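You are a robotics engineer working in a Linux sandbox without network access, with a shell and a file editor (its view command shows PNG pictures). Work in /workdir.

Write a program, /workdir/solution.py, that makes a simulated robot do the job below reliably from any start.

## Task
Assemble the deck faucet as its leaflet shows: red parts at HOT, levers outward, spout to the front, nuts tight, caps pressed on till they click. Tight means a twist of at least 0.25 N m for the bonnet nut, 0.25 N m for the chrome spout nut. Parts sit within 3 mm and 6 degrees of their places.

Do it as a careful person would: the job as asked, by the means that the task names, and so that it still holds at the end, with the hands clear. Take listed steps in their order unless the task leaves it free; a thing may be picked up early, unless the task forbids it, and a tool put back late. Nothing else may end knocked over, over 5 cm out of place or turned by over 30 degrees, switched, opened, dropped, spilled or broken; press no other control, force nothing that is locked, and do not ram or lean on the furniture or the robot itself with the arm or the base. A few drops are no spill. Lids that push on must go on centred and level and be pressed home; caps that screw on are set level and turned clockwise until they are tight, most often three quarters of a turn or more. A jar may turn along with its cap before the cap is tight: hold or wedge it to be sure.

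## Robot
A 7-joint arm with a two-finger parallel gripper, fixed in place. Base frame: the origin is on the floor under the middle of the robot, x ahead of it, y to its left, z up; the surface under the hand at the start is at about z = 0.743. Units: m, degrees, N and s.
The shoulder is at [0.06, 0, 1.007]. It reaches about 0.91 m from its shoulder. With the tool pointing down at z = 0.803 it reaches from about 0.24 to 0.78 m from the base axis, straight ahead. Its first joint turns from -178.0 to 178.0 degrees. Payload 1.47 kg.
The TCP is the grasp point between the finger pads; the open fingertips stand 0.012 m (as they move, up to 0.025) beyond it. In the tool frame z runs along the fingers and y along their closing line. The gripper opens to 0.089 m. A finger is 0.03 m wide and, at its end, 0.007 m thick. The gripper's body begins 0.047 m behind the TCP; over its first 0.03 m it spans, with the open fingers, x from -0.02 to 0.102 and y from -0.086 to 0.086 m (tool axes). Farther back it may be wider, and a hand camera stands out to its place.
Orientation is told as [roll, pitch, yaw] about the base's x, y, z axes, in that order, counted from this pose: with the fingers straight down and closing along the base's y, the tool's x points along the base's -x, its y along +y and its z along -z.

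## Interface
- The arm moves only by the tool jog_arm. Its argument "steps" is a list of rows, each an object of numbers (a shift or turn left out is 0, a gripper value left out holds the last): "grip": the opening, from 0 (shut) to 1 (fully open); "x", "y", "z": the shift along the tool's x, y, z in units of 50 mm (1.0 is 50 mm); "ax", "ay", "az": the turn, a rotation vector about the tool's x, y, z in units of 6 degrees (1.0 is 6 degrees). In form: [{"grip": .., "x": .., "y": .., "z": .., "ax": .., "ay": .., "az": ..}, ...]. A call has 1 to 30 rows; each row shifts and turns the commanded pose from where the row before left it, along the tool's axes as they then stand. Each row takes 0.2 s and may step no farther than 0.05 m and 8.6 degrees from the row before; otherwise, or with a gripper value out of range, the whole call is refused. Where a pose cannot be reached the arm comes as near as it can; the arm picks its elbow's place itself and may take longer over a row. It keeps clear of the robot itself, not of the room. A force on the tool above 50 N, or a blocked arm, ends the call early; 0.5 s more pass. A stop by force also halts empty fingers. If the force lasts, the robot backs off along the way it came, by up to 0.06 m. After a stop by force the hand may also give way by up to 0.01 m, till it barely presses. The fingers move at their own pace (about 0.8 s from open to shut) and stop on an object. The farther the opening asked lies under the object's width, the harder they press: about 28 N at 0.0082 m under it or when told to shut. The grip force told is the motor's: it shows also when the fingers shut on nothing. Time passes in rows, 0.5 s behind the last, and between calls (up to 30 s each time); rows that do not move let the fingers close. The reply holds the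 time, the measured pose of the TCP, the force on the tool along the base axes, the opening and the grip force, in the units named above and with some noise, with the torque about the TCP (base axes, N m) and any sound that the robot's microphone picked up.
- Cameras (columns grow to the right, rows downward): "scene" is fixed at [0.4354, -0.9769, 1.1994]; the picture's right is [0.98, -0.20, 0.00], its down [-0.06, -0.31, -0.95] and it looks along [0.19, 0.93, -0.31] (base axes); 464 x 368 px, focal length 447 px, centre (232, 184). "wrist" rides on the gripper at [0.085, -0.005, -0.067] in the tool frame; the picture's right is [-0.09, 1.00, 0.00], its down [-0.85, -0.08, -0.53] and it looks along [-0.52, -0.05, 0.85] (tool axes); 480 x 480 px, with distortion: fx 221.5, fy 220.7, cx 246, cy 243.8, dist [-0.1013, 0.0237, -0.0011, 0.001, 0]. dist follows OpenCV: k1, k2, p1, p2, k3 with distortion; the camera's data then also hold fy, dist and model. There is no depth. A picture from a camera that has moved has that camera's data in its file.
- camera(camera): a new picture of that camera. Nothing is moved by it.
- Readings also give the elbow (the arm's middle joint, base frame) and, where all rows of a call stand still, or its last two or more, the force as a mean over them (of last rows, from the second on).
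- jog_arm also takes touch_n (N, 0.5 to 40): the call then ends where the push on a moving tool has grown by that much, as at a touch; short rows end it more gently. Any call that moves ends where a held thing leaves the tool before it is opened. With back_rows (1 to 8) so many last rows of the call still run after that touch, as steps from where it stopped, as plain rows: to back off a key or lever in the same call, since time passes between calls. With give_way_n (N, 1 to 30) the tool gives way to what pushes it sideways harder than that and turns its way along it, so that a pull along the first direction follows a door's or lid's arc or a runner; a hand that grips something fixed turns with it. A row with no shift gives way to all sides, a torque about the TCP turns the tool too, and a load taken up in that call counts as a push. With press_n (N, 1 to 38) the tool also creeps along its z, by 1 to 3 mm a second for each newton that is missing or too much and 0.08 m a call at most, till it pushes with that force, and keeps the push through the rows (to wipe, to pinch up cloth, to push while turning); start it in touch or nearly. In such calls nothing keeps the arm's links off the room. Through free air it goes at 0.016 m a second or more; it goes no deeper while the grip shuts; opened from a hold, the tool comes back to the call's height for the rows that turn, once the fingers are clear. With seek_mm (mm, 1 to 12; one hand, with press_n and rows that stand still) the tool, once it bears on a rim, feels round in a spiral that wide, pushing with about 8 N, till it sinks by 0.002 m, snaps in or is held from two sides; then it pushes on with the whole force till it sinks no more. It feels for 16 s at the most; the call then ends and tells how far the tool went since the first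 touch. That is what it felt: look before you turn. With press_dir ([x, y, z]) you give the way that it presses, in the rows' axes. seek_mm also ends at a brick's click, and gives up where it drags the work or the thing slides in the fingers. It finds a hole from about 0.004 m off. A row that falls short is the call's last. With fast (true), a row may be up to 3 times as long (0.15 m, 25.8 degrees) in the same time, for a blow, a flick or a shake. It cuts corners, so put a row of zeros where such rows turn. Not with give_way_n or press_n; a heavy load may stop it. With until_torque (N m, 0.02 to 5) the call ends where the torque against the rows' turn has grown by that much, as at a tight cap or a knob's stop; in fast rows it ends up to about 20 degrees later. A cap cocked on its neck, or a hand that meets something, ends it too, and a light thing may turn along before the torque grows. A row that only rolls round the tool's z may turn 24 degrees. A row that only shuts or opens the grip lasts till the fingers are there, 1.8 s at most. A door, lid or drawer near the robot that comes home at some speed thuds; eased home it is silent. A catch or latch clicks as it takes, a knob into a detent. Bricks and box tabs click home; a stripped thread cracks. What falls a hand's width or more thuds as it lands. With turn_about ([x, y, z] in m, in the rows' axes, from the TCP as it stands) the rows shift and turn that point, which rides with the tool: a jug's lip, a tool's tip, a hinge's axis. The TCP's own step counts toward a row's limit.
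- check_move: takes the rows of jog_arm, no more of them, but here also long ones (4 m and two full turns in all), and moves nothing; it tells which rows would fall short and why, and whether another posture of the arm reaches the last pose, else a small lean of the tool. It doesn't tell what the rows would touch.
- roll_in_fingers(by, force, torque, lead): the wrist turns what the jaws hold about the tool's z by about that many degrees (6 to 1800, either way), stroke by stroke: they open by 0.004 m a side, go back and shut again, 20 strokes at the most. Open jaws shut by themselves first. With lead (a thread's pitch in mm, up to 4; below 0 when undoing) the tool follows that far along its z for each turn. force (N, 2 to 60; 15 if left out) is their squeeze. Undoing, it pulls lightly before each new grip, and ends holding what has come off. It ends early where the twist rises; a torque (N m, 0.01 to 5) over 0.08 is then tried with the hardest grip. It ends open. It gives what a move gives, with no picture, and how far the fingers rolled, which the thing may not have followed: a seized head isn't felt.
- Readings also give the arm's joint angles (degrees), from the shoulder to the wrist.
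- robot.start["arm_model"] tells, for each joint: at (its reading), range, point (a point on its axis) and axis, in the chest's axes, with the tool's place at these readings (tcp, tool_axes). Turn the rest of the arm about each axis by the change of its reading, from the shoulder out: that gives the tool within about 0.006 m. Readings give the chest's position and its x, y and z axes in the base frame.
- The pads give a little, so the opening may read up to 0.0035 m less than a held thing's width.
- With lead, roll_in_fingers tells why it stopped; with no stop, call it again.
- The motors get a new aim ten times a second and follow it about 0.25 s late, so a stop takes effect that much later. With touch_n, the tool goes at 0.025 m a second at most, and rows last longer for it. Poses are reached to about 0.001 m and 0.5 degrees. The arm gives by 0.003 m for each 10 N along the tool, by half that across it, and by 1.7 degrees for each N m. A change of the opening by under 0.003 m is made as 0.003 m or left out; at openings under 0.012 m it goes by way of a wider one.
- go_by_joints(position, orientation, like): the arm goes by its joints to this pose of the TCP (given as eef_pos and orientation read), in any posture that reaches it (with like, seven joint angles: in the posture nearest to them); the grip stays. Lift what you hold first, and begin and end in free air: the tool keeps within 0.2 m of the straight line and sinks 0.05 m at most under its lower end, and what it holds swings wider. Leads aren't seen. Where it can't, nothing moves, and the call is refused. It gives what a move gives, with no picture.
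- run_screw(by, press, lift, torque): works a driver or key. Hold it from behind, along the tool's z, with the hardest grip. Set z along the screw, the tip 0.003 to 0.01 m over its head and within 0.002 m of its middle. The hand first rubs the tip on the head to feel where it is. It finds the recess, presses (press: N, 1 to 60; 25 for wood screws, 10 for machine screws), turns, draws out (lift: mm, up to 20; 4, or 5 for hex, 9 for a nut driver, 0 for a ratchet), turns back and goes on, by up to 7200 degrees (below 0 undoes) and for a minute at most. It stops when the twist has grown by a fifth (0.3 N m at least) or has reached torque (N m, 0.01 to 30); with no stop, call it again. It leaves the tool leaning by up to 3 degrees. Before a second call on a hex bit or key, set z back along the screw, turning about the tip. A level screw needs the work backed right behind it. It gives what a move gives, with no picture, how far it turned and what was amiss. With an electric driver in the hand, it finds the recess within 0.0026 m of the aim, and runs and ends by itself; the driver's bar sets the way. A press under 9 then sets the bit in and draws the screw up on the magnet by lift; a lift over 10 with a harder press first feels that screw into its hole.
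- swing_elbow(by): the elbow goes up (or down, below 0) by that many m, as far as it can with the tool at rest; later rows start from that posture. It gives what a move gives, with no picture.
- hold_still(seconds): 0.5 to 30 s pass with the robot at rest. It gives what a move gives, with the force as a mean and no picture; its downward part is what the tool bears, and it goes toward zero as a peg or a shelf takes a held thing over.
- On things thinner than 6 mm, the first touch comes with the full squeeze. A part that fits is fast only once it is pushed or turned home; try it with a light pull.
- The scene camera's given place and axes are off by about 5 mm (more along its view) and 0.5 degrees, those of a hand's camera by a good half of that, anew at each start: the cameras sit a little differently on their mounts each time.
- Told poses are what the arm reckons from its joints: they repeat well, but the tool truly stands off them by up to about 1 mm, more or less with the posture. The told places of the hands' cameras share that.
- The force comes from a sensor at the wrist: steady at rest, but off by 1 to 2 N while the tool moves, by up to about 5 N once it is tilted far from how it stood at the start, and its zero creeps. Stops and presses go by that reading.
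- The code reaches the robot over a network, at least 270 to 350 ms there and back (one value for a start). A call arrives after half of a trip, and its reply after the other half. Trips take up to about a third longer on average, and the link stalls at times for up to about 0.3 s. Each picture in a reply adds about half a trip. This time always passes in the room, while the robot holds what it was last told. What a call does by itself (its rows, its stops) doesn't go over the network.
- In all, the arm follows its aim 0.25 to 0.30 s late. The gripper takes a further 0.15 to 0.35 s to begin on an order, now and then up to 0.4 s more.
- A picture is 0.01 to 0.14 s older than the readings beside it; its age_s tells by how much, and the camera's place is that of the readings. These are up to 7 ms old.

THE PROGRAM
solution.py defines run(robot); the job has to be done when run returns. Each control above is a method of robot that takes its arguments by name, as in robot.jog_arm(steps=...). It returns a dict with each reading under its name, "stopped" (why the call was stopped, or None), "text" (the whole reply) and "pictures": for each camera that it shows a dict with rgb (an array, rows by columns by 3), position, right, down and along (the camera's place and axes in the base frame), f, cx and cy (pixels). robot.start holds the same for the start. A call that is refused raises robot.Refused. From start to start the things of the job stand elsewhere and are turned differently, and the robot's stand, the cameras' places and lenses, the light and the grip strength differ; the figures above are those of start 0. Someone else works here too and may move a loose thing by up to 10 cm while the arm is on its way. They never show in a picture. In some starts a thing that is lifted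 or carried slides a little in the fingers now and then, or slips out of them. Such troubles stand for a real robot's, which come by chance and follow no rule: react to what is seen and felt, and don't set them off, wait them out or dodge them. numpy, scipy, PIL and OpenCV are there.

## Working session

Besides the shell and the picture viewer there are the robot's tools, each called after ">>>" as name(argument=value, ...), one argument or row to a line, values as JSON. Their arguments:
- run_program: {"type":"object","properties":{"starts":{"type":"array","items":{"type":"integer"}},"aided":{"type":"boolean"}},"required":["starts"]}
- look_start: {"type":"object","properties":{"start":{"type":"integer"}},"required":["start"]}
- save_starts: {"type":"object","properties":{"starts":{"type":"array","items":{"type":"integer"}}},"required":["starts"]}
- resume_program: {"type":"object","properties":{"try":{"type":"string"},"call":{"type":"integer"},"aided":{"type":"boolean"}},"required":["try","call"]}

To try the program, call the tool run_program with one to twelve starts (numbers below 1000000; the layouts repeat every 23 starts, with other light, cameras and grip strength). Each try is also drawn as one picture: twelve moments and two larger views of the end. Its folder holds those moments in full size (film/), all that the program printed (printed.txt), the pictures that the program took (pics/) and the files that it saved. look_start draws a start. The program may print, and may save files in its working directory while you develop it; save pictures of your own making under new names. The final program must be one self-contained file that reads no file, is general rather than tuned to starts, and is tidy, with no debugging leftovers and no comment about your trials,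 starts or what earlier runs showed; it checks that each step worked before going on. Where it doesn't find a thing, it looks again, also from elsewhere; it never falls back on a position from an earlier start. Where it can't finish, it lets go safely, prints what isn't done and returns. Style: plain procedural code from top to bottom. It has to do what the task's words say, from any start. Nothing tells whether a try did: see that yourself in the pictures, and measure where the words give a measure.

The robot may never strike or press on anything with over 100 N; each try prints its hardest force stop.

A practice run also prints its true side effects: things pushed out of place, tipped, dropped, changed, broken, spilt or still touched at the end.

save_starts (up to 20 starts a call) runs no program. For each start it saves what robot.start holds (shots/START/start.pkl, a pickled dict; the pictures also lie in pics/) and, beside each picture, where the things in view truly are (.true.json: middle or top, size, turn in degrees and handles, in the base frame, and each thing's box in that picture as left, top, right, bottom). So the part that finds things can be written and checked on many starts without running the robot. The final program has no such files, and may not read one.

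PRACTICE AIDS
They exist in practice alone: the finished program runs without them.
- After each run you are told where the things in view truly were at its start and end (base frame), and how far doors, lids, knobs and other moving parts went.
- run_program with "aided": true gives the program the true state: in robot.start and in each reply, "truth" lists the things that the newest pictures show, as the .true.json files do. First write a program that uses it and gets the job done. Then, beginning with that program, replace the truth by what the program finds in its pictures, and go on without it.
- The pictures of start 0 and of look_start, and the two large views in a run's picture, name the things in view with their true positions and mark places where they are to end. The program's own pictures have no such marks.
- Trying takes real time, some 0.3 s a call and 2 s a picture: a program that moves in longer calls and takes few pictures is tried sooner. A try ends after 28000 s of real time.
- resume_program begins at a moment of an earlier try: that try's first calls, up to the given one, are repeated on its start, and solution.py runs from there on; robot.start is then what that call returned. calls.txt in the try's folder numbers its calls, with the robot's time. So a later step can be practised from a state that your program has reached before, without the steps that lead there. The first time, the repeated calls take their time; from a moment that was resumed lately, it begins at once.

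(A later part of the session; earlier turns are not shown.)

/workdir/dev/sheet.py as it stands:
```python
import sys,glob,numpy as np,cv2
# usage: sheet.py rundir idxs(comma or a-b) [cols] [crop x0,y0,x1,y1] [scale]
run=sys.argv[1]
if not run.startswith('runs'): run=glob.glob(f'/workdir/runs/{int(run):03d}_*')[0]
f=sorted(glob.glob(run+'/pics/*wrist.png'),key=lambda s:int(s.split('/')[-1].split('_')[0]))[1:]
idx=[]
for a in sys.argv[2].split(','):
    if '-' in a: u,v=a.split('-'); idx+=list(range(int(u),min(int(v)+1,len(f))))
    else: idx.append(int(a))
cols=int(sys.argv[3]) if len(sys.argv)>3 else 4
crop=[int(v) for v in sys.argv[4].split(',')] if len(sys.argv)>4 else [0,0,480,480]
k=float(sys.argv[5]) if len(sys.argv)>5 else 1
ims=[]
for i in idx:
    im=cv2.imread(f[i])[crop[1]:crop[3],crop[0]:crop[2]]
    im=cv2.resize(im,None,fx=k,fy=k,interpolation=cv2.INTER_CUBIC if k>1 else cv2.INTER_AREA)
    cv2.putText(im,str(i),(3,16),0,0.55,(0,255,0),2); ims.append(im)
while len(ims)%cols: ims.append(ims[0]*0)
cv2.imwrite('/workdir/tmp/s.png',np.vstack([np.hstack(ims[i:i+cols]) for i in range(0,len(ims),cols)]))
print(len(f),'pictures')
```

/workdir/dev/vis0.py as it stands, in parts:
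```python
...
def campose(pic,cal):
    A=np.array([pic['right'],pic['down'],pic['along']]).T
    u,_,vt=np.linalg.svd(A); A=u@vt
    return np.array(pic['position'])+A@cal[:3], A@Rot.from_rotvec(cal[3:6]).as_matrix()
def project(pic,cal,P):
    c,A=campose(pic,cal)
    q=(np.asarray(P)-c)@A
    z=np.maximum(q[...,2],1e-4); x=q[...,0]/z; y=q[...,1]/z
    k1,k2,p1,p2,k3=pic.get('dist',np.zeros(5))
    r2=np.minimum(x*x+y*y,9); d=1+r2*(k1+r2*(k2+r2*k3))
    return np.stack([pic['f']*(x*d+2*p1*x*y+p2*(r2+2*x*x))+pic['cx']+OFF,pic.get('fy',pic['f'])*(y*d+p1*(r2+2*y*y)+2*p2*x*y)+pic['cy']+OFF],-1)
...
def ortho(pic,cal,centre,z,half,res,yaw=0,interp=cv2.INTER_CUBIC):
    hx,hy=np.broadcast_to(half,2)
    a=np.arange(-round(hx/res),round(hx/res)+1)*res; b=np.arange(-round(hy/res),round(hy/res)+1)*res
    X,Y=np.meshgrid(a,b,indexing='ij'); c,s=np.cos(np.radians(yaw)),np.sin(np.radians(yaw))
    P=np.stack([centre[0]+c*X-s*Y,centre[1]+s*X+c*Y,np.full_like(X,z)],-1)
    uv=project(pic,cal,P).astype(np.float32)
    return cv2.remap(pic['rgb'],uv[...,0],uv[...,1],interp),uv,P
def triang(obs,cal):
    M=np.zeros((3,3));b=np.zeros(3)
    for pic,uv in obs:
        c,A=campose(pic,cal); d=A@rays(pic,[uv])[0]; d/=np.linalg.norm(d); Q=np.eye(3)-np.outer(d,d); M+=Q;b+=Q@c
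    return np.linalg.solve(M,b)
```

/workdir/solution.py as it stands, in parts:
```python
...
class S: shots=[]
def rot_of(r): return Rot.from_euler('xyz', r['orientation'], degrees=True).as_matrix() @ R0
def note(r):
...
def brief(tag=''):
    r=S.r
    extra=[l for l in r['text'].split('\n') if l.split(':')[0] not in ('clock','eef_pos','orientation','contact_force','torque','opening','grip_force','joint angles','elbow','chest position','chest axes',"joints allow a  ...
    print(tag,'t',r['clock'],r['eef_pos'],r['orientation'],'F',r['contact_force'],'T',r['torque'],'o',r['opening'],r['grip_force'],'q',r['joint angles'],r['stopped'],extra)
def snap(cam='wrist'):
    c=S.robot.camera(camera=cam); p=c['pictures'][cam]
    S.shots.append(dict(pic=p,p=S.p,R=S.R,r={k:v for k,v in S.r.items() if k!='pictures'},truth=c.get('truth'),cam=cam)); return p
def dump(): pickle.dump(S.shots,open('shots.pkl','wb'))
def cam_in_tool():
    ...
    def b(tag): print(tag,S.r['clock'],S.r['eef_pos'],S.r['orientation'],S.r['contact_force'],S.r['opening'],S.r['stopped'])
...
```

```bash
cd /workdir && cat >> dev/vis0.py <<'EOF'
import glob,json
def load(run):
    if not str(run).startswith('runs'): run=glob.glob(f'/workdir/runs/{int(run):03d}_*')[0]
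    out=[]
    for f in sorted(glob.glob(run+'/pics/*wrist.png'),key=lambda s:int(s.split('/')[-1].split('_')[0]))[1:]:
        p={k:(np.array(v) if isinstance(v,list) else v) for k,v in json.load(open(f[:-3]+'json')).items()}; p['rgb']=cv2.imread(f)[...,::-1].copy(); out.append(p)
    return out
def save(ims,cols=4,name='tmp/s.png'):
    ims=[np.clip(i,0,255).astype(np.uint8) for i in ims]; ims=[np.dstack([i]*3) if i.ndim==2 else i for i in ims]
    H=max(i.shape[0] for i in ims);W=max(i.shape[1] for i in ims)
    ims=[np.pad(i,((0,H-i.shape[0]),(0,W-i.shape[1]),(0,0))) for i in ims]
    while len(ims)%cols: ims.append(ims[0]*0)
    cv2.imwrite('/workdir/'+name,np.vstack([np.hstack(ims[i:i+cols]) for i in range(0,len(ims),cols)])[...,::-1])
def ticks(im,res,step=0.005):
    im=np.ascontiguousarray(im);h,w=im.shape[:2];cy,cx=h//2,w//2
    for k in range(-60,61):
        d=int(round(k*step/res)); L=8 if k%2==0 else 4
        cv2.line(im,(cx+d,cy-L),(cx+d,cy+L),(0,255,255),1);cv2.line(im,(cx-L,cy+d),(cx+L,cy+d),(0,255,255),1)
    return im
EOF
cat > dev/m1.py <<'EOF'
import sys; sys.path.insert(0,'dev')
from vis0 import *
cal=np.array([-1.3717,2.5067,6.703,0.3837,2.1043,0.484,743.01])/1000; np.save('tmp/cal0.npy',cal)
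P=load(5);Q=load(3)
hot=triang([(P[0],(261,147)),(P[1],(284,172)),(P[4],(113,106)),(Q[5],(265,90))],cal)
cold=triang([(P[2],(260,150)),(P[3],(275,178)),(P[4],(393,78)),(Q[4],(194,102))],cal)
post=triang([(P[0],(410,149)),(P[2],(89,190)),(P[4],(246,85)),(Q[4],(436,112))],cal)
print(hot,cold,post,np.linalg.norm(hot-cold))
lab=[triang([(P[0],(308,140)),(P[1],(381,158)),(P[4],(181,98))],cal),triang([(P[2],(203,153)),(P[3],(172,181)),(P[4],(316,84))],cal)]
print(lab)
hub=triang([(P[5],(250,113)),(P[6],(257,108)),(P[4],(197,221)),(P[1],(314,296))],cal);print(hub)
tip=triang([(P[9],(254,80)),(P[10],(251,227)),(P[14],(254,169))],cal);print(tip)
r=0.000125
save([ticks(ortho(p,cal,c,c[2],0.03,r,5)[0],r) for p,c in [(P[1],hot),(P[3],cold),(P[4],hot),(P[4],cold),(P[4],post),(P[6],hub),(P[9],tip-[0,0,0.008]),(P[0],hot)]])
EOF
python3 dev/m1.py
```

```text
[0.6613 0.0606 0.8308] [ 0.6783 -0.1408  0.8332] [ 0.6686 -0.039   0.8976] 0.20209034787609884
[array([0.6655, 0.0119, 0.8172]), array([ 0.6745, -0.0915,  0.8182])]
[0.5457 0.0177 0.7884]
[ 0.6331 -0.3011  0.7948]
```

View /workdir/tmp/s.png

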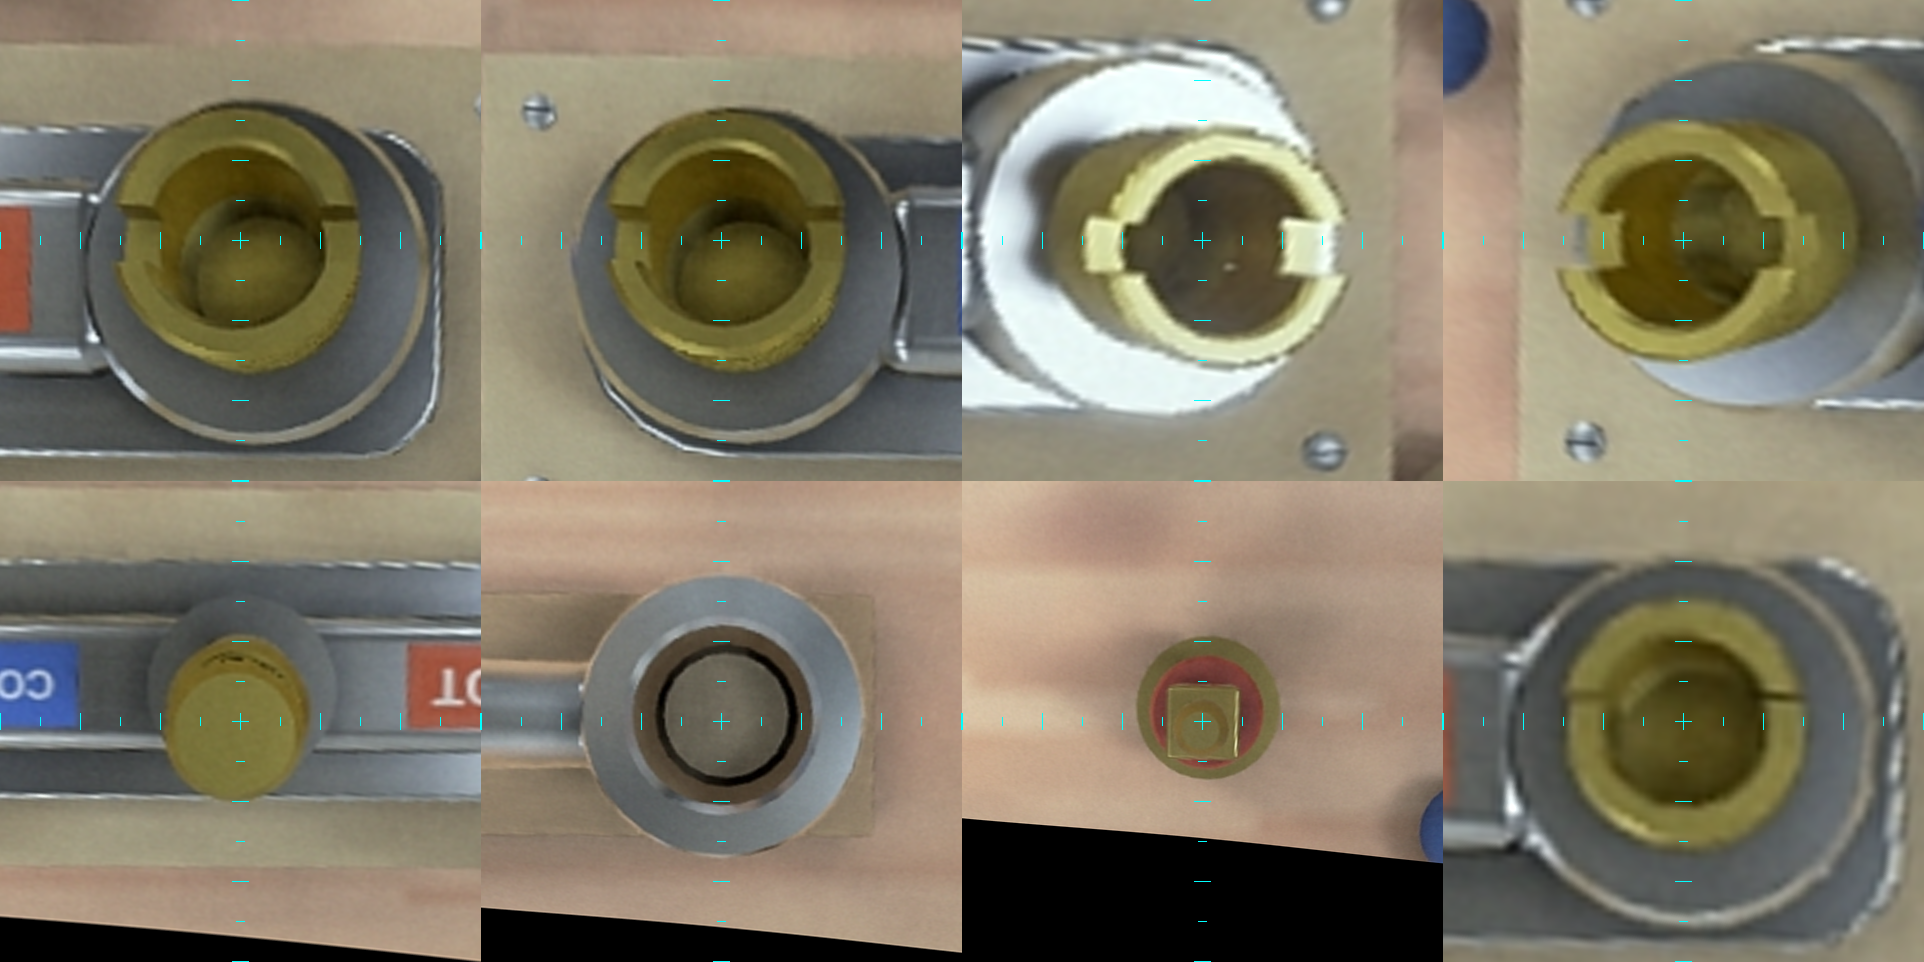

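```bash
cd /workdir && cat >> dev/vis0.py <<'EOF'
from scipy.optimize import minimize
from scipy.ndimage import map_coordinates
def feat(pic):
    if 'F' not in pic: pic['F']=cv2.GaussianBlur(np.log(pic['rgb'].astype(np.float32)+20),(0,0),0.6)
    return pic['F']
def samp(pic,cal,P):
    uv=project(pic,cal,P); F=feat(pic)
    return np.stack([map_coordinates(F[...,c],[uv[...,1],uv[...,0]],order=1,mode='nearest') for c in range(3)],-1)
def fit_circles(pics,cal,c,radii,fixz=False,angs=None):
    a=np.radians(np.arange(0,360,5) if angs is None else angs); n=np.c_[np.cos(a),np.sin(a),0*a]
    x=np.r_[c,radii]*1000
    for e in (0.0012,0.0006,0.0003):
        def f(x):
            x=x/1000; cc=x[:3].copy()
            if fixz: cc[2]=c[2]
            return -np.mean([np.tanh(np.linalg.norm(samp(p,cal,cc+n*(r+e))-samp(p,cal,cc+n*(r-e)),axis=-1)/0.5).mean() for p in pics for r in x[3:]])
        o=minimize(f,x,method='Nelder-Mead',options=dict(initial_simplex=np.vstack([x,x+np.eye(len(x))*e*800]),xatol=0.01,fatol=1e-5)); x=o.x
    return x,-o.fun
def side(pic,cal,c,half,res):
    cp=campose(pic,cal)[0]; d=c-cp; u=np.array([d[1],-d[0],0]);u/=np.linalg.norm(u)
    a=np.arange(-round(half[0]/res),round(half[0]/res)+1)*res; b=np.arange(-round(half[1]/res),round(half[1]/res)+1)*res
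    P=c+a[None,:,None]*u-b[:,None,None]*np.array([0,0,1.])
    uv=project(pic,cal,P).astype(np.float32); print('elev',np.degrees(np.arctan2(-d[2],np.hypot(d[0],d[1]))))
    return cv2.remap(pic['rgb'],uv[...,0],uv[...,1],cv2.INTER_CUBIC)
EOF
cat > dev/m2.py <<'EOF'
import sys; sys.path.insert(0,'dev')
from vis0 import *
cal=np.load('tmp/cal0.npy')
P=load(5);Q=load(3)
an=np.r_[np.arange(-60,71,4),np.arange(120,251,4)]
print(fit_circles([P[0],P[1],P[4],Q[5],Q[6],Q[7],P[2]],cal,[0.661,0.061,0.835],[0.0105,0.0145],angs=an))
print(fit_circles([P[2],P[3],P[4],Q[4],Q[8],Q[7],Q[9]],cal,[0.678,-0.141,0.835],[0.0105,0.0145],angs=an))
print(fit_circles([P[0],P[2],P[4],Q[4],Q[5],Q[6]],cal,[0.669,-0.04,0.897],[0.008]))
print(fit_circles([P[5],P[6],P[4],Q[6],Q[10]],cal,[0.5457,0.0177,0.789],[0.0112,0.0175]))
for i in (0,1): print(fit_circles([P[i]],cal,[0.661,0.061,0.8352],[0.0105,0.0145],True,an))
for i in (2,3): print(fit_circles([P[i]],cal,[0.678,-0.141,0.8352],[0.0105,0.0145],True,an))
r=0.0002
save([ticks(side(p,cal,np.array(c),h,r),r) for p,c,h in [(Q[10],[0.6695,-0.04,0.85],(0.045,0.07)),(Q[9],[0.678,-0.141,0.82],(0.045,0.07)),(P[14],[0.633,-0.301,0.773],(0.045,0.07)),(P[1],[0.5457,0.0177,0.773],(0.045,0.07))]])
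EOF
python3 dev/m2.py
```

```text
(array([661.969 ,  60.9446, 835.6889,  10.6919,  14.9718]), np.float64(0.5258446335792542))
(array([ 678.4468, -139.9789,  835.6529,   10.618 ,   15.0312]), np.float64(0.5495893359184265))
(array([670.205 , -39.3784, 898.3244,   7.5823]), np.float64(0.5033435821533203))
(array([545.0512,  17.8563, 787.9391,  11.2309,  17.4338]), np.float64(0.41645097732543945))
(array([661.8931,  60.8992, 835.8626,  10.4839,  15.0879]), np.float64(0.4703030586242676))
(array([661.9891,  60.8802, 837.2319,  10.7708,  15.1838]), np.float64(0.5965224504470825))
(array([ 678.609 , -139.8742,  834.1823,   10.6289,   15.1965]), np.float64(0.5317244529724121))
(array([ 678.6494, -140.2718,  834.0379,   10.8499,   15.8947]), np.float64(0.6368621587753296))
elev 29.162877688858103
elev 41.82116571792547
elev 49.52484135432047
elev 45.33220305507542
```

View /workdir/tmp/s.png

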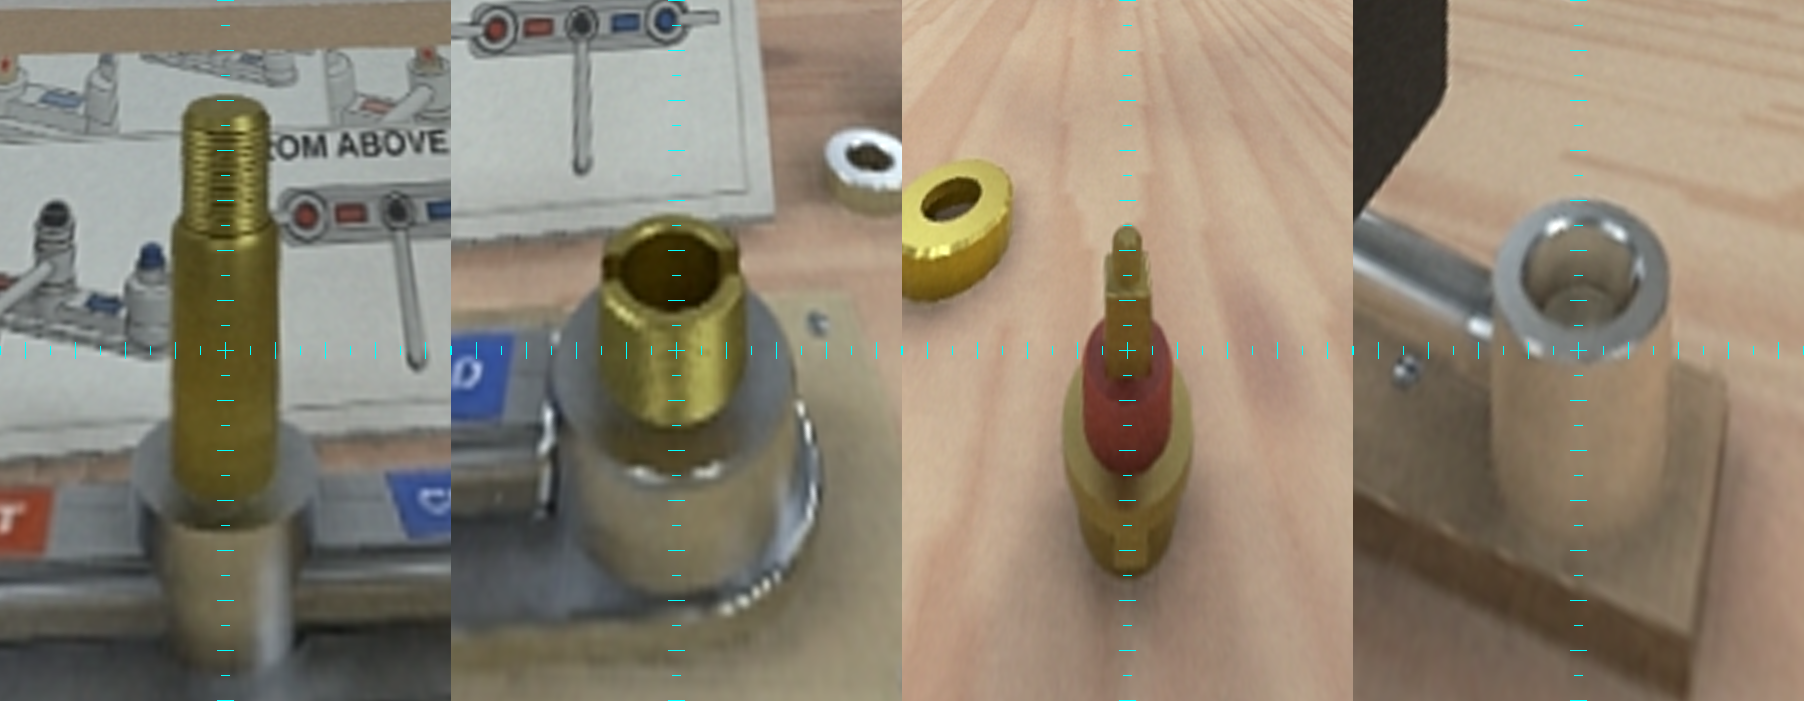

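```bash
cd /workdir && cat > dev/lib1.py <<'EOF'
import numpy as np, cv2, pickle, json, time
from scipy.spatial.transform import Rotation as Rot
np.set_printoptions(precision=4,suppress=True,linewidth=200)
R0 = np.diag([-1.0, 1.0, -1.0])
class S: shots=[]
def rot_of(r): return Rot.from_euler('xyz', r['orientation'], degrees=True).as_matrix() @ R0
def note(r):
    S.r=r; S.m=np.array(r['eef_pos']); S.M=rot_of(r); return r
def sync(a=1.0):
    S.p=S.p+a*(S.m-S.p); S.R=S.R@Rot.from_rotvec(a*Rot.from_matrix(S.R.T@S.M).as_rotvec()).as_matrix()
def init(robot):
    S.robot=robot; note(robot.start if 'eef_pos' in robot.start else robot.hold_still(seconds=0.5)); S.p=S.m; S.R=S.M; S.log=open('log.txt','w')
def down(yaw=0,tilt=0,toward=None):
    a=np.radians(yaw); c,s=np.cos(a),np.sin(a)
    R=np.array([[c,s,0],[s,-c,0],[0,0,-1.]])
    t=np.radians(yaw if toward is None else toward)
    return Rot.from_rotvec(np.radians(tilt)*np.array([np.sin(t),-np.cos(t),0])).as_matrix()@R
def rows_to(p0,Ra,p1,Rb,step=0.045,turn=8.0):
    rv=Rot.from_matrix(Ra.T@Rb).as_rotvec()
    n=max(1,int(np.ceil(max(np.linalg.norm(p1-p0)/step,np.degrees(np.linalg.norm(rv))/turn))))
    rows=[];R=Ra
    for i in range(n):
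        d=R.T@(p1-p0)/n/0.05; a=np.degrees(rv)/n/6
        rows.append(dict(x=d[0],y=d[1],z=d[2],ax=a[0],ay=a[1],az=a[2]))
        R=R@Rot.from_rotvec(rv/n).as_matrix()
    return [{k:float(v) for k,v in r.items()} for r in rows]
STILL={'x':0.0}
def jog(rows,**kw):
    for i in range(0,len(rows),30):
        note(S.robot.jog_arm(steps=rows[i:i+30],**kw))
        if S.r['stopped']: break
    return S.r
def move(p,R=None,grip=None,step=0.045,rest=0,**kw):
    p=np.array(p,float); R=S.R if R is None else R
    rows=rows_to(S.p,S.R,p,R,step)+[STILL]*rest
    if grip is not None: rows[0]['grip']=min(1,grip/0.0887)
    jog(rows,**kw); S.p=p; S.R=R
    sync(1 if S.r['stopped'] or np.linalg.norm(S.m-p)>0.0015 else 0.25)
    return S.r
def settle(p,R,**kw):
    move(p,R,rest=1,**kw)
    for i in range(4):
        if np.linalg.norm((S.m-p)[:2])<0.0003: break
        sync(0.6); move(p,R)
def grip(w): return jog([{'grip':min(1,w/0.0887)},STILL])
def brief(tag=''):
    r=S.r
    extra=[l for l in r['text'].split('\n') if l.split(':')[0] not in ('clock','eef_pos','orientation','contact_force','torque','opening','grip_force','joint angles','elbow','chest position','chest axes',"joints allow a turn about the tool's z of")]
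    extra=[e.replace("the force on the tool changed by as much as was asked; the commanded pose now lies on the row's line, as far along as the tool got",'touch') for e in extra]
    print(tag,'t',r['clock'],r['eef_pos'],r['orientation'],'F',r['contact_force'],'T',r['torque'],'o',r['opening'],r['grip_force'],extra,file=S.log,flush=True)
def say(*a): print(*a,file=S.log,flush=True)
def snap(cam='wrist',name=None):
    c=S.robot.camera(camera=cam); p=c['pictures'][cam]
    S.truth=c.get('truth')
    if name:
        for t in S.truth:
            if name in t['name']: say('   truth',t['name'],t['centre'],t['yaw'],t['tilt'],t['foot_top_z'])
    S.shots.append(dict(pic=p,p=S.m,R=S.M,r={k:v for k,v in S.r.items() if k!='pictures'},truth=c.get('truth'),cam=cam)); return p
def dump(): pickle.dump(S.shots,open('shots.pkl','wb'))
def home(az=0):
    a=np.radians(az)
    o=Rot.from_matrix(down(az)@R0).as_euler('xyz',degrees=True)
    note(S.robot.go_by_joints(position=[0.06+0.38*np.cos(a),0.38*np.sin(a),1.12],orientation=list(o),like=[az,-10,0,90,0,80,0])); sync()
def tip(w): return 0.0251-0.055+np.sqrt(0.055**2-(w/2-0.009)**2)
ZT=0.743; HOT=np.array([0.66197,0.06094]); COLD=np.array([0.67845,-0.13998]); POST=np.array([0.6702,-0.03945]); FY=4.69
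def up(z=0.945,**kw): move([*S.p[:2],z],**kw)
def pick(xy,yaw,w,h,squeeze=0.01,op=0.016):
    R=down(yaw)
    move([*xy,0.945],R,grip=w+op)
    z=ZT+h+tip(w)
    settle([*xy,z],R); grip(max(0,w-squeeze)); brief('gripped'); S.below=S.m[2]-ZT
    up(); brief('lifted')
EOF
cat dev/lib1.py > solution.py; cat >> solution.py <<'EOF'
def run(robot):
    init(robot)
    home(0)
    for xy,tg in (([0.52,0.131],HOT),([0.661,0.277],COLD)):
        pick(xy,20,0.020,0.008,0.003 if tg is HOT else 0.02)
        R=down(FY)
        move([*tg,0.945],R)
        settle([*tg,0.8357+S.below+0.004],R); brief('hover'); snap(name='seat')
        move([*tg,0.8357+S.below-0.007],R,step=0.001,touch_n=4); brief('in'); snap(name='seat')
        grip(0.03); brief('open'); up(0.9); snap(name='seat'); up()
    for xy,yaw,tg in (([0.633,-0.301],4,HOT),([0.601,0.222],-12,COLD)):
        pick(xy,yaw,0.008,0.029)
        R=down(FY)
        move([*tg,0.945],R)
        settle([*tg,0.8357+S.below+0.004],R); brief('hover'); snap(name='cart')
        move([*tg,0.8357+S.below-0.013],R,step=0.001,touch_n=4); brief('in'); snap(name='valve')
        jog([STILL]*8,press_n=20); brief('press');snap(name='valve'); sync()
        grip(0.03); brief('open'); up(0.9); snap(name='cart'); up()
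    dump()
EOF
```

```text
(no output)
```

>>> run_program(
  starts=[0],
  aided=true,
)

```text
start 0: the program ran to its end; ended at 118 s after 79 calls; force stops 0; side effects: none; picture: runs/007_start0/film.png
truly, at the start (base frame, m): rubber valve seat middle [0.52, 0.131, 0.751], turned -129.0 degrees; red valve cartridge middle [0.633, -0.301, 0.769], turned -86.0 degrees; chrome valve cover middle [0.72, 0.17, 0.759], turned -69.0 degrees; faucet lever middle [0.672, 0.382, 0.751], turned 19.0 degrees; white bearing ring middle [0.488, 0.096, 0.747], turned -87.0 degrees; rubber valve seat middle [0.661, 0.277, 0.751], turned -112.0 degrees; blue valve cartridge middle [0.601, 0.222, 0.769], turned -102.0 degrees; chrome valve cover middle [0.877, -0.268, 0.759], turned -99.0 degrees; faucet lever middle [0.805, -0.418, 0.751], turned 30.0 degrees; white bearing ring middle [0.549, -0.323, 0.747], turned -39.0 degrees; swing spout middle [0.55, -0.047, 0.778], turned 5.0 degrees; bonnet nut middle [0.615, 0.168, 0.75], turned -56.0 degrees; red index button middle [0.559, -0.214, 0.749], turned -90.0 degrees; bonnet nut middle [0.693, -0.356, 0.75], turned -75.0 degrees; blue index button middle [0.657, -0.242, 0.749], turned -104.0 degrees; chrome spout nut middle [0.839, -0.217, 0.749], turned -55.0 degrees
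truly, at the end (base frame, m): red valve cartridge middle [0.663, 0.061, 0.85], turned -85.0 degrees; chrome valve cover middle [0.72, 0.17, 0.759], turned -69.0 degrees; faucet lever middle [0.672, 0.382, 0.751], turned 19.0 degrees; white bearing ring middle [0.488, 0.096, 0.747], turned -87.0 degrees; blue valve cartridge middle [0.681, -0.14, 0.853], turned -85.0 degrees; chrome valve cover middle [0.877, -0.268, 0.759], turned -99.0 degrees; faucet lever middle [0.805, -0.418, 0.751], turned 30.0 degrees; white bearing ring middle [0.549, -0.323, 0.747], turned -39.0 degrees; swing spout middle [0.55, -0.047, 0.778], turned 5.0 degrees; bonnet nut middle [0.615, 0.168, 0.75], turned -56.0 degrees; red index button middle [0.559, -0.214, 0.749], turned -90.0 degrees; bonnet nut middle [0.693, -0.356, 0.75], turned -75.0 degrees; blue index button middle [0.657, -0.242, 0.749], turned -104.0 degrees; chrome spout nut middle [0.839, -0.217, 0.749], turned -55.0 degrees; faucet leaflet middle [0.886, 0.052, 0.88], turned -83.0 degrees
```

```bash
cd /workdir; R=$(ls -d runs/* | tail -1); cat $R/log.txt | grep -v cover; python3 dev/sheet.py $R 0-13 5 120,130,380,430 1.4
```

```text
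gripped t 13.7 [0.5202, 0.1318, 0.7751] [0.6, 0.1, -159.6] F [0.0, 0.0, 0.0] T [0.0, 0.0, 0.01] o 0.0196 6.2 ['mean force: [0.04, 0.03, 0.06]']
lifted t 15.4 [0.5195, 0.1315, 0.9457] [0.4, 0.1, -159.7] F [-0.2, -0.1, -0.2] T [0.01, -0.02, 0.0] o 0.0196 6.5 []
hover t 22.7 [0.6626, 0.0604, 0.8718] [-0.3, 0.3, -175.7] F [-0.1, -0.2, 0.3] T [0.02, 0.0, 0.01] o 0.0196 6.1 []
   truth rubber valve seat [0.663, 0.061, 0.847] -145.0 1 [0.839, 0.855]
   truth rubber valve seat [0.661, 0.277, 0.751] -112.0 0 [0.743, 0.759]
in t 26.4 [0.6624, 0.0607, 0.862] [0.1, 0.1, -175.2] F [-0.8, -0.2, 2.2] T [0.01, 0.02, 0.01] o 0.0196 6.6 []
   truth rubber valve seat [0.662, 0.061, 0.837] -144.0 0 [0.829, 0.845]
   truth rubber valve seat [0.661, 0.277, 0.751] -112.0 0 [0.743, 0.759]
open t 28.5 [0.6624, 0.0608, 0.861] [0.1, 0.1, -175.2] F [-0.2, 0.0, -0.1] T [0.0, -0.02, 0.01] o 0.03 0.0 ['mean force: [-0.28, -0.24, 0.73]']
   truth rubber valve seat [0.662, 0.061, 0.815] -140.0 0 [0.807, 0.823]
   truth rubber valve seat [0.661, 0.277, 0.751] -112.0 0 [0.743, 0.759]
gripped t 41.2 [0.6608, 0.2773, 0.7758] [0.0, -0.5, -159.8] F [0.0, 0.0, 0.2] T [0.0, 0.01, 0.01] o 0.0192 28.1 ['mean force: [-0.08, -0.03, 0.2]']
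lifted t 43.7 [0.6606, 0.2773, 0.9432] [0.0, -0.3, -159.8] F [-0.5, 0.1, 0.1] T [-0.01, -0.07, 0.0] o 0.0192 27.7 []
hover t 53.0 [0.6781, -0.1397, 0.8722] [-0.1, 0.1, -175.2] F [0.1, 0.0, 0.0] T [0.0, 0.01, 0.01] o 0.0192 28.4 []
   truth rubber valve seat [0.662, 0.061, 0.815] -140.0 0 [0.807, 0.823]
   truth rubber valve seat [0.679, -0.14, 0.847] -127.0 1 [0.839, 0.855]
in t 56.2 [0.6783, -0.1398, 0.8667] [-0.1, 0.0, -175.2] F [0.1, -0.4, -0.2] T [0.05, 0.01, 0.01] o 0.0192 28.0 ['stopped in row 9: touch']
   truth rubber valve seat [0.662, 0.061, 0.815] -140.0 0 [0.807, 0.823]
   truth rubber valve seat [0.679, -0.14, 0.842] -127.0 1 [0.834, 0.85]
open t 58.3 [0.6784, -0.1399, 0.867] [-0.1, 0.1, -175.2] F [0.2, -0.3, 0.0] T [0.04, 0.03, 0.01] o 0.03 0.0 ['mean force: [0.12, -0.33, -0.18]']
   truth rubber valve seat [0.662, 0.061, 0.815] -140.0 0 [0.807, 0.823]
   truth rubber valve seat [0.677, -0.14, 0.838] -125.0 17 [0.826, 0.85]
gripped t 73.0 [0.6328, -0.3017, 0.7981] [0.2, 0.4, -176.4] F [0.3, -0.3, 2.6] T [0.02, -0.03, 0.0] o 0.0087 27.8 ['mean force: [0.27, -0.11, 1.55]']
lifted t 75.0 [0.6319, -0.3011, 0.9453] [0.2, 0.2, -176.4] F [0.2, 0.0, -0.4] T [-0.01, 0.04, 0.01] o 0.0087 28.1 []
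hover t 80.2 [0.6618, 0.0611, 0.8953] [-0.1, -0.2, -175.2] F [-0.1, -0.3, -0.2] T [0.03, -0.01, 0.0] o 0.0087 28.5 []
   truth red valve cartridge [0.662, 0.061, 0.866] -85.0 3 [0.839, 0.894]
   truth blue valve cartridge [0.601, 0.222, 0.769] -102.0 0 [0.743, 0.796]
in t 84.0 [0.6629, 0.061, 0.885] [0.0, 0.1, -175.2] F [1.7, 0.2, -1.9] T [0.0, -0.19, 0.01] o 0.0087 27.6 ['stopped in row 13: touch']
   truth rubber valve seat [0.662, 0.061, 0.815] -140.0 0 [0.807, 0.823]
   truth red valve cartridge [0.663, 0.061, 0.857] -85.0 3 [0.829, 0.884]
   truth rubber valve seat [0.677, -0.14, 0.838] -125.0 17 [0.826, 0.85]
   truth blue valve cartridge [0.601, 0.222, 0.769] -102.0 0 [0.743, 0.796]
press t 87.0 [0.6629, 0.061, 0.8784] [0.0, 0.4, -175.3] F [-10.3, -1.2, 19.1] T [-0.12, 0.22, 0.02] o 0.0087 27.8 ['mean force: [-7.15, -0.98, 13.34]']
   truth rubber valve seat [0.662, 0.061, 0.815] -140.0 0 [0.807, 0.823]
   truth red valve cartridge [0.663, 0.061, 0.85] -85.0 3 [0.823, 0.877]
   truth rubber valve seat [0.677, -0.14, 0.838] -125.0 17 [0.826, 0.85]
   truth blue valve cartridge [0.601, 0.222, 0.769] -102.0 0 [0.743, 0.796]
open t 89.9 [0.6629, 0.061, 0.8785] [0.0, 0.3, -175.3] F [0.1, 0.2, 0.2] T [-0.04, 0.02, 0.01] o 0.03 0.1 ['mean force: [-0.11, 0.1, 0.08]']
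   truth red valve cartridge [0.663, 0.061, 0.85] -85.0 3 [0.823, 0.877]
   truth blue valve cartridge [0.601, 0.222, 0.769] -102.0 0 [0.743, 0.796]
gripped t 100.7 [0.6011, 0.2219, 0.7979] [-0.1, 0.2, 167.9] F [0.5, 0.6, 1.7] T [-0.04, 0.01, 0.01] o 0.0087 28.4 ['mean force: [0.25, 0.14, 0.92]']
lifted t 102.4 [0.6002, 0.2211, 0.9449] [0.0, 0.0, 168.0] F [-0.5, 0.5, -0.8] T [-0.08, -0.07, 0.01] o 0.0087 27.5 []
hover t 106.5 [0.6783, -0.1401, 0.8951] [0.0, 0.2, -175.4] F [-0.1, 0.2, -0.1] T [-0.04, -0.01, 0.01] o 0.0087 27.9 []
   truth red valve cartridge [0.663, 0.061, 0.85] -85.0 3 [0.823, 0.877]
   truth blue valve cartridge [0.677, -0.14, 0.867] -85.0 8 [0.839, 0.895]
in t 109.6 [0.6793, -0.1402, 0.891] [0.1, 0.2, -175.4] F [0.2, 0.1, 0.6] T [-0.04, -0.04, 0.01] o 0.0087 28.0 ['stopped in row 9: touch']
   truth rubber valve seat [0.662, 0.061, 0.815] -140.0 0 [0.807, 0.823]
   truth red valve cartridge [0.663, 0.061, 0.85] -85.0 3 [0.823, 0.877]
   truth rubber valve seat [0.679, -0.14, 0.815] -126.0 0 [0.807, 0.823]
   truth blue valve cartridge [0.678, -0.14, 0.862] -85.0 8 [0.834, 0.891]
press t 112.5 [0.682, -0.1398, 0.8815] [0.1, 0.9, -175.2] F [-4.4, 2.5, 18.0] T [0.0, 0.04, 0.0] o 0.0087 27.4 ['mean force: [-1.23, 1.42, 11.84]']
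   truth rubber valve seat [0.662, 0.061, 0.815] -140.0 0 [0.807, 0.823]
   truth red valve cartridge [0.663, 0.061, 0.85] -85.0 3 [0.823, 0.877]
   truth rubber valve seat [0.679, -0.14, 0.815] -126.0 0 [0.807, 0.823]
   truth blue valve cartridge [0.681, -0.14, 0.853] -85.0 7 [0.825, 0.881]
open t 115.3 [0.6819, -0.1398, 0.8813] [0.1, 1.0, -175.2] F [-0.2, 0.3, 0.3] T [-0.05, -0.02, 0.01] o 0.03 0.1 ['mean force: [-0.1, 0.4, 0.46]']
   truth red valve cartridge [0.663, 0.061, 0.85] -85.0 3 [0.823, 0.877]
   truth blue valve cartridge [0.681, -0.14, 0.853] -85.0 7 [0.825, 0.881]
14 pictures
```

View /workdir/tmp/s.png

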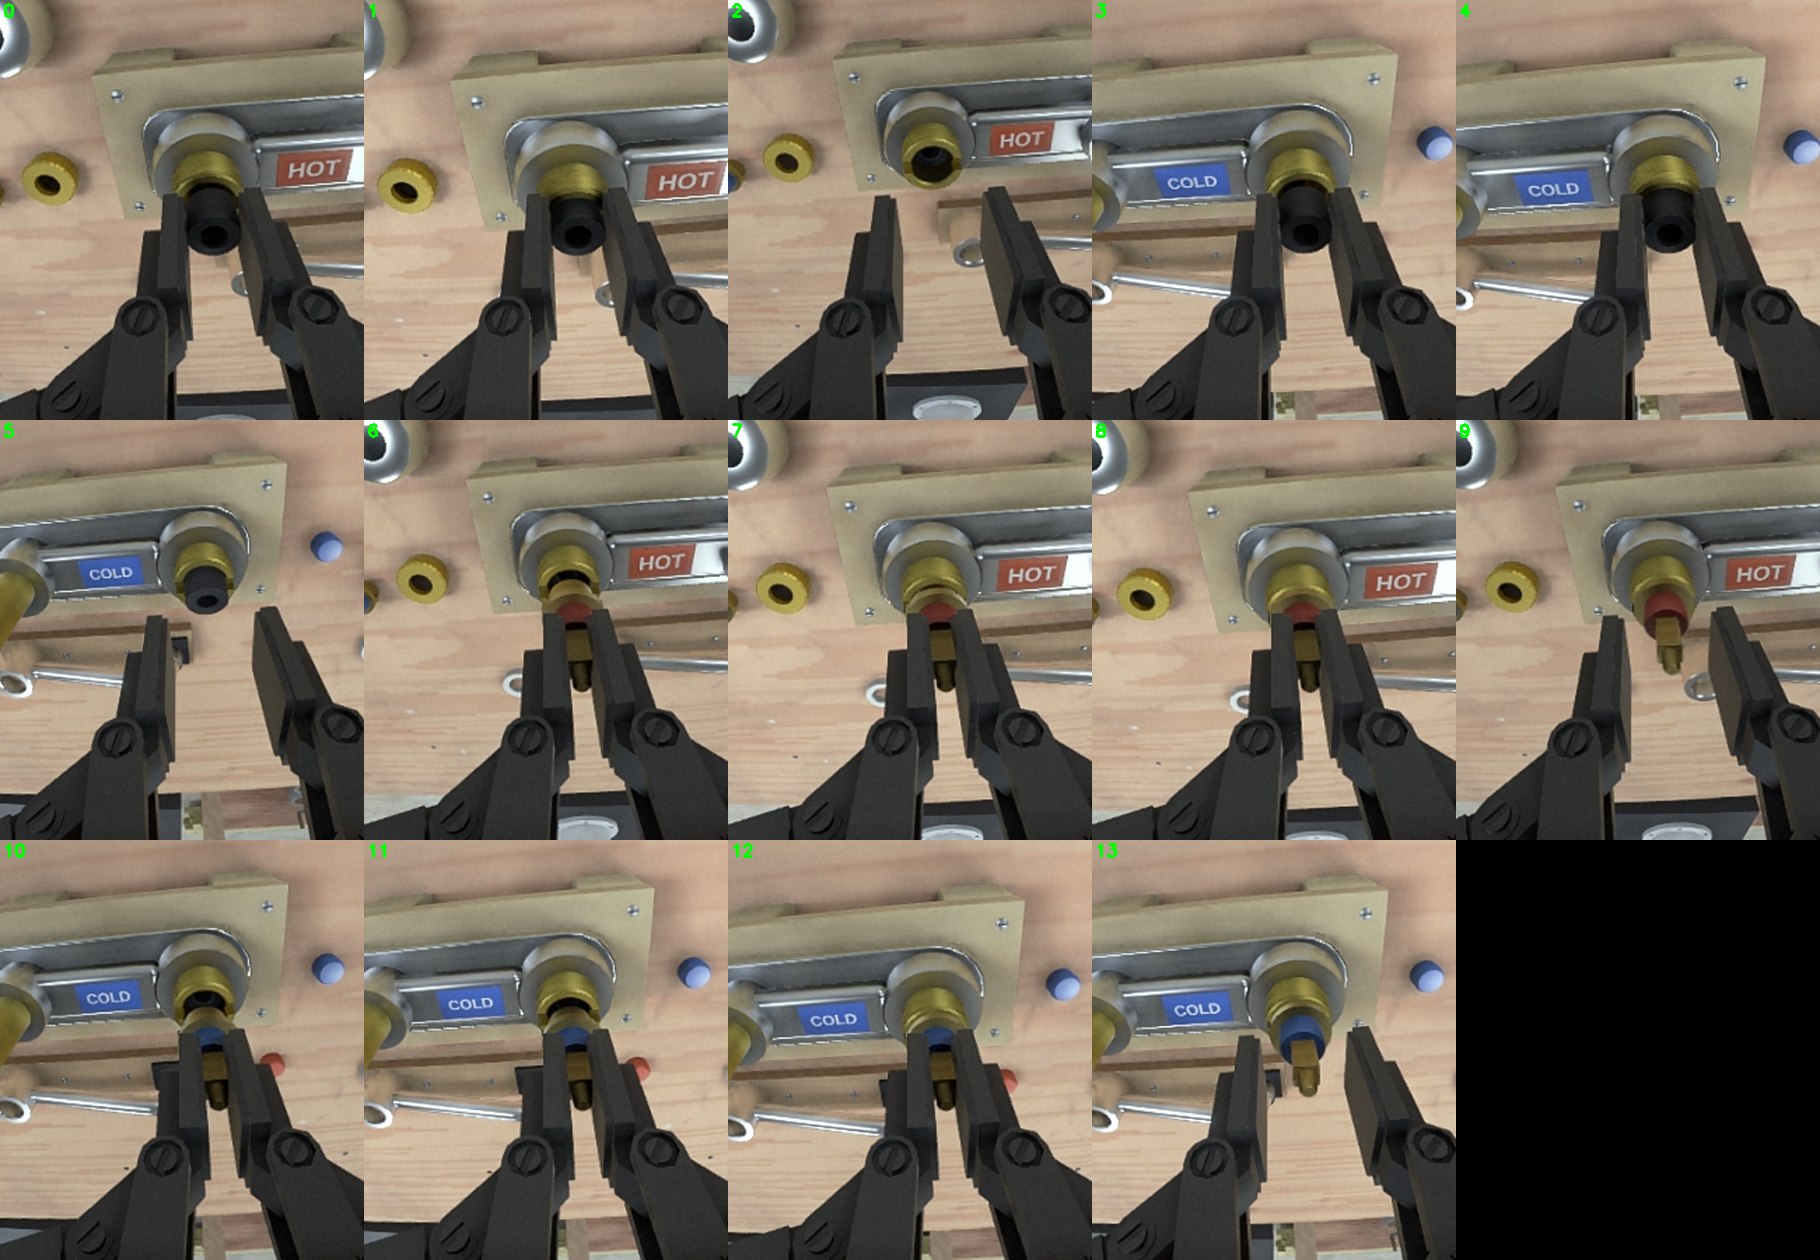

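```bash
cd /workdir && python3 - <<'EOF'
s=open('dev/lib1.py').read()
s=s.replace("""r['grip_force'],extra,file=S.log,flush=True)""","""r['grip_force'],extra,file=S.log,flush=True)
    T=[t for t in r.get('truth',[]) if S.name in t['name']]
    if T:
        t=min(T,key=lambda t:np.linalg.norm(t['centre']-S.m)); say('      truth',t['name'],t['centre'],t['yaw'],'tilt',t['tilt'],t['foot_top_z'])""")
s=s.replace("class S: shots=[]","class S: shots=[]; name='none'")
open('dev/lib1.py','w').write(s)
EOF
cat dev/lib1.py > solution.py; cat >> solution.py <<'EOF'
def run(robot):
    init(robot)
    home(0)
    S.name='seat'
    for xy,tg in (([0.52,0.131],HOT),([0.661,0.277],COLD)):
        pick(xy,20,0.020,0.009,0.02)
        R=down(FY)
        move([*tg,0.945],R)
        settle([*(tg+[0.001,0.0005]),0.8357+S.below+0.002],R); brief('hover')
        jog([STILL]*3,press_n=6,seek_mm=3); brief('seek'); sync()
        grip(0.03); brief('open'); up(0.9); snap(name='seat'); up()
    S.name='cart'
    for xy,yaw,tg in (([0.633,-0.301],4,HOT),([0.601,0.222],-12,COLD)):
        pick(xy,yaw,0.008,0.034)
        R=down(FY)
        move([*tg,0.945],R); brief('over')
        settle([*tg,0.8357+S.below+0.002],R); brief('hover'); snap(name='cart')
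        jog([STILL]*3,press_n=10,seek_mm=3); brief('seek'); sync()
        grip(0.03); brief('open'); up(0.9); snap(name='cart'); up()
    dump()
EOF
```

```text
(no output)
```

>>> run_program(
  starts=[0],
  aided=true,
)

```text
start 0: the program ran to its end; ended at 113 s after 67 calls; force stops 0; side effects: none; picture: runs/008_start0/film.png
truly, at the start (base frame, m): rubber valve seat middle [0.52, 0.131, 0.751], turned -129.0 degrees; red valve cartridge middle [0.633, -0.301, 0.769], turned -86.0 degrees; chrome valve cover middle [0.72, 0.17, 0.759], turned -69.0 degrees; faucet lever middle [0.672, 0.382, 0.751], turned 19.0 degrees; white bearing ring middle [0.488, 0.096, 0.747], turned -87.0 degrees; rubber valve seat middle [0.661, 0.277, 0.751], turned -112.0 degrees; blue valve cartridge middle [0.601, 0.222, 0.769], turned -102.0 degrees; chrome valve cover middle [0.877, -0.268, 0.759], turned -99.0 degrees; faucet lever middle [0.805, -0.418, 0.751], turned 30.0 degrees; white bearing ring middle [0.549, -0.323, 0.747], turned -39.0 degrees; swing spout middle [0.55, -0.047, 0.778], turned 5.0 degrees; bonnet nut middle [0.615, 0.168, 0.75], turned -56.0 degrees; red index button middle [0.559, -0.214, 0.749], turned -90.0 degrees; bonnet nut middle [0.693, -0.356, 0.75], turned -75.0 degrees; blue index button middle [0.657, -0.242, 0.749], turned -104.0 degrees; chrome spout nut middle [0.839, -0.217, 0.749], turned -55.0 degrees
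truly, at the end (base frame, m): red valve cartridge middle [0.663, 0.061, 0.85], turned -86.0 degrees; chrome valve cover middle [0.72, 0.17, 0.759], turned -69.0 degrees; faucet lever middle [0.672, 0.382, 0.751], turned 19.0 degrees; white bearing ring middle [0.488, 0.096, 0.747], turned -87.0 degrees; blue valve cartridge middle [0.68, -0.139, 0.851], turned -85.0 degrees; chrome valve cover middle [0.877, -0.268, 0.759], turned -99.0 degrees; faucet lever middle [0.805, -0.418, 0.751], turned 30.0 degrees; white bearing ring middle [0.549, -0.323, 0.747], turned -39.0 degrees; swing spout middle [0.55, -0.047, 0.778], turned 5.0 degrees; bonnet nut middle [0.615, 0.168, 0.75], turned -56.0 degrees; red index button middle [0.559, -0.214, 0.749], turned -90.0 degrees; bonnet nut middle [0.693, -0.356, 0.75], turned -75.0 degrees; blue index button middle [0.657, -0.242, 0.749], turned -104.0 degrees; chrome spout nut middle [0.839, -0.217, 0.749], turned -55.0 degrees; faucet leaflet middle [0.886, 0.052, 0.88], turned -83.0 degrees
```

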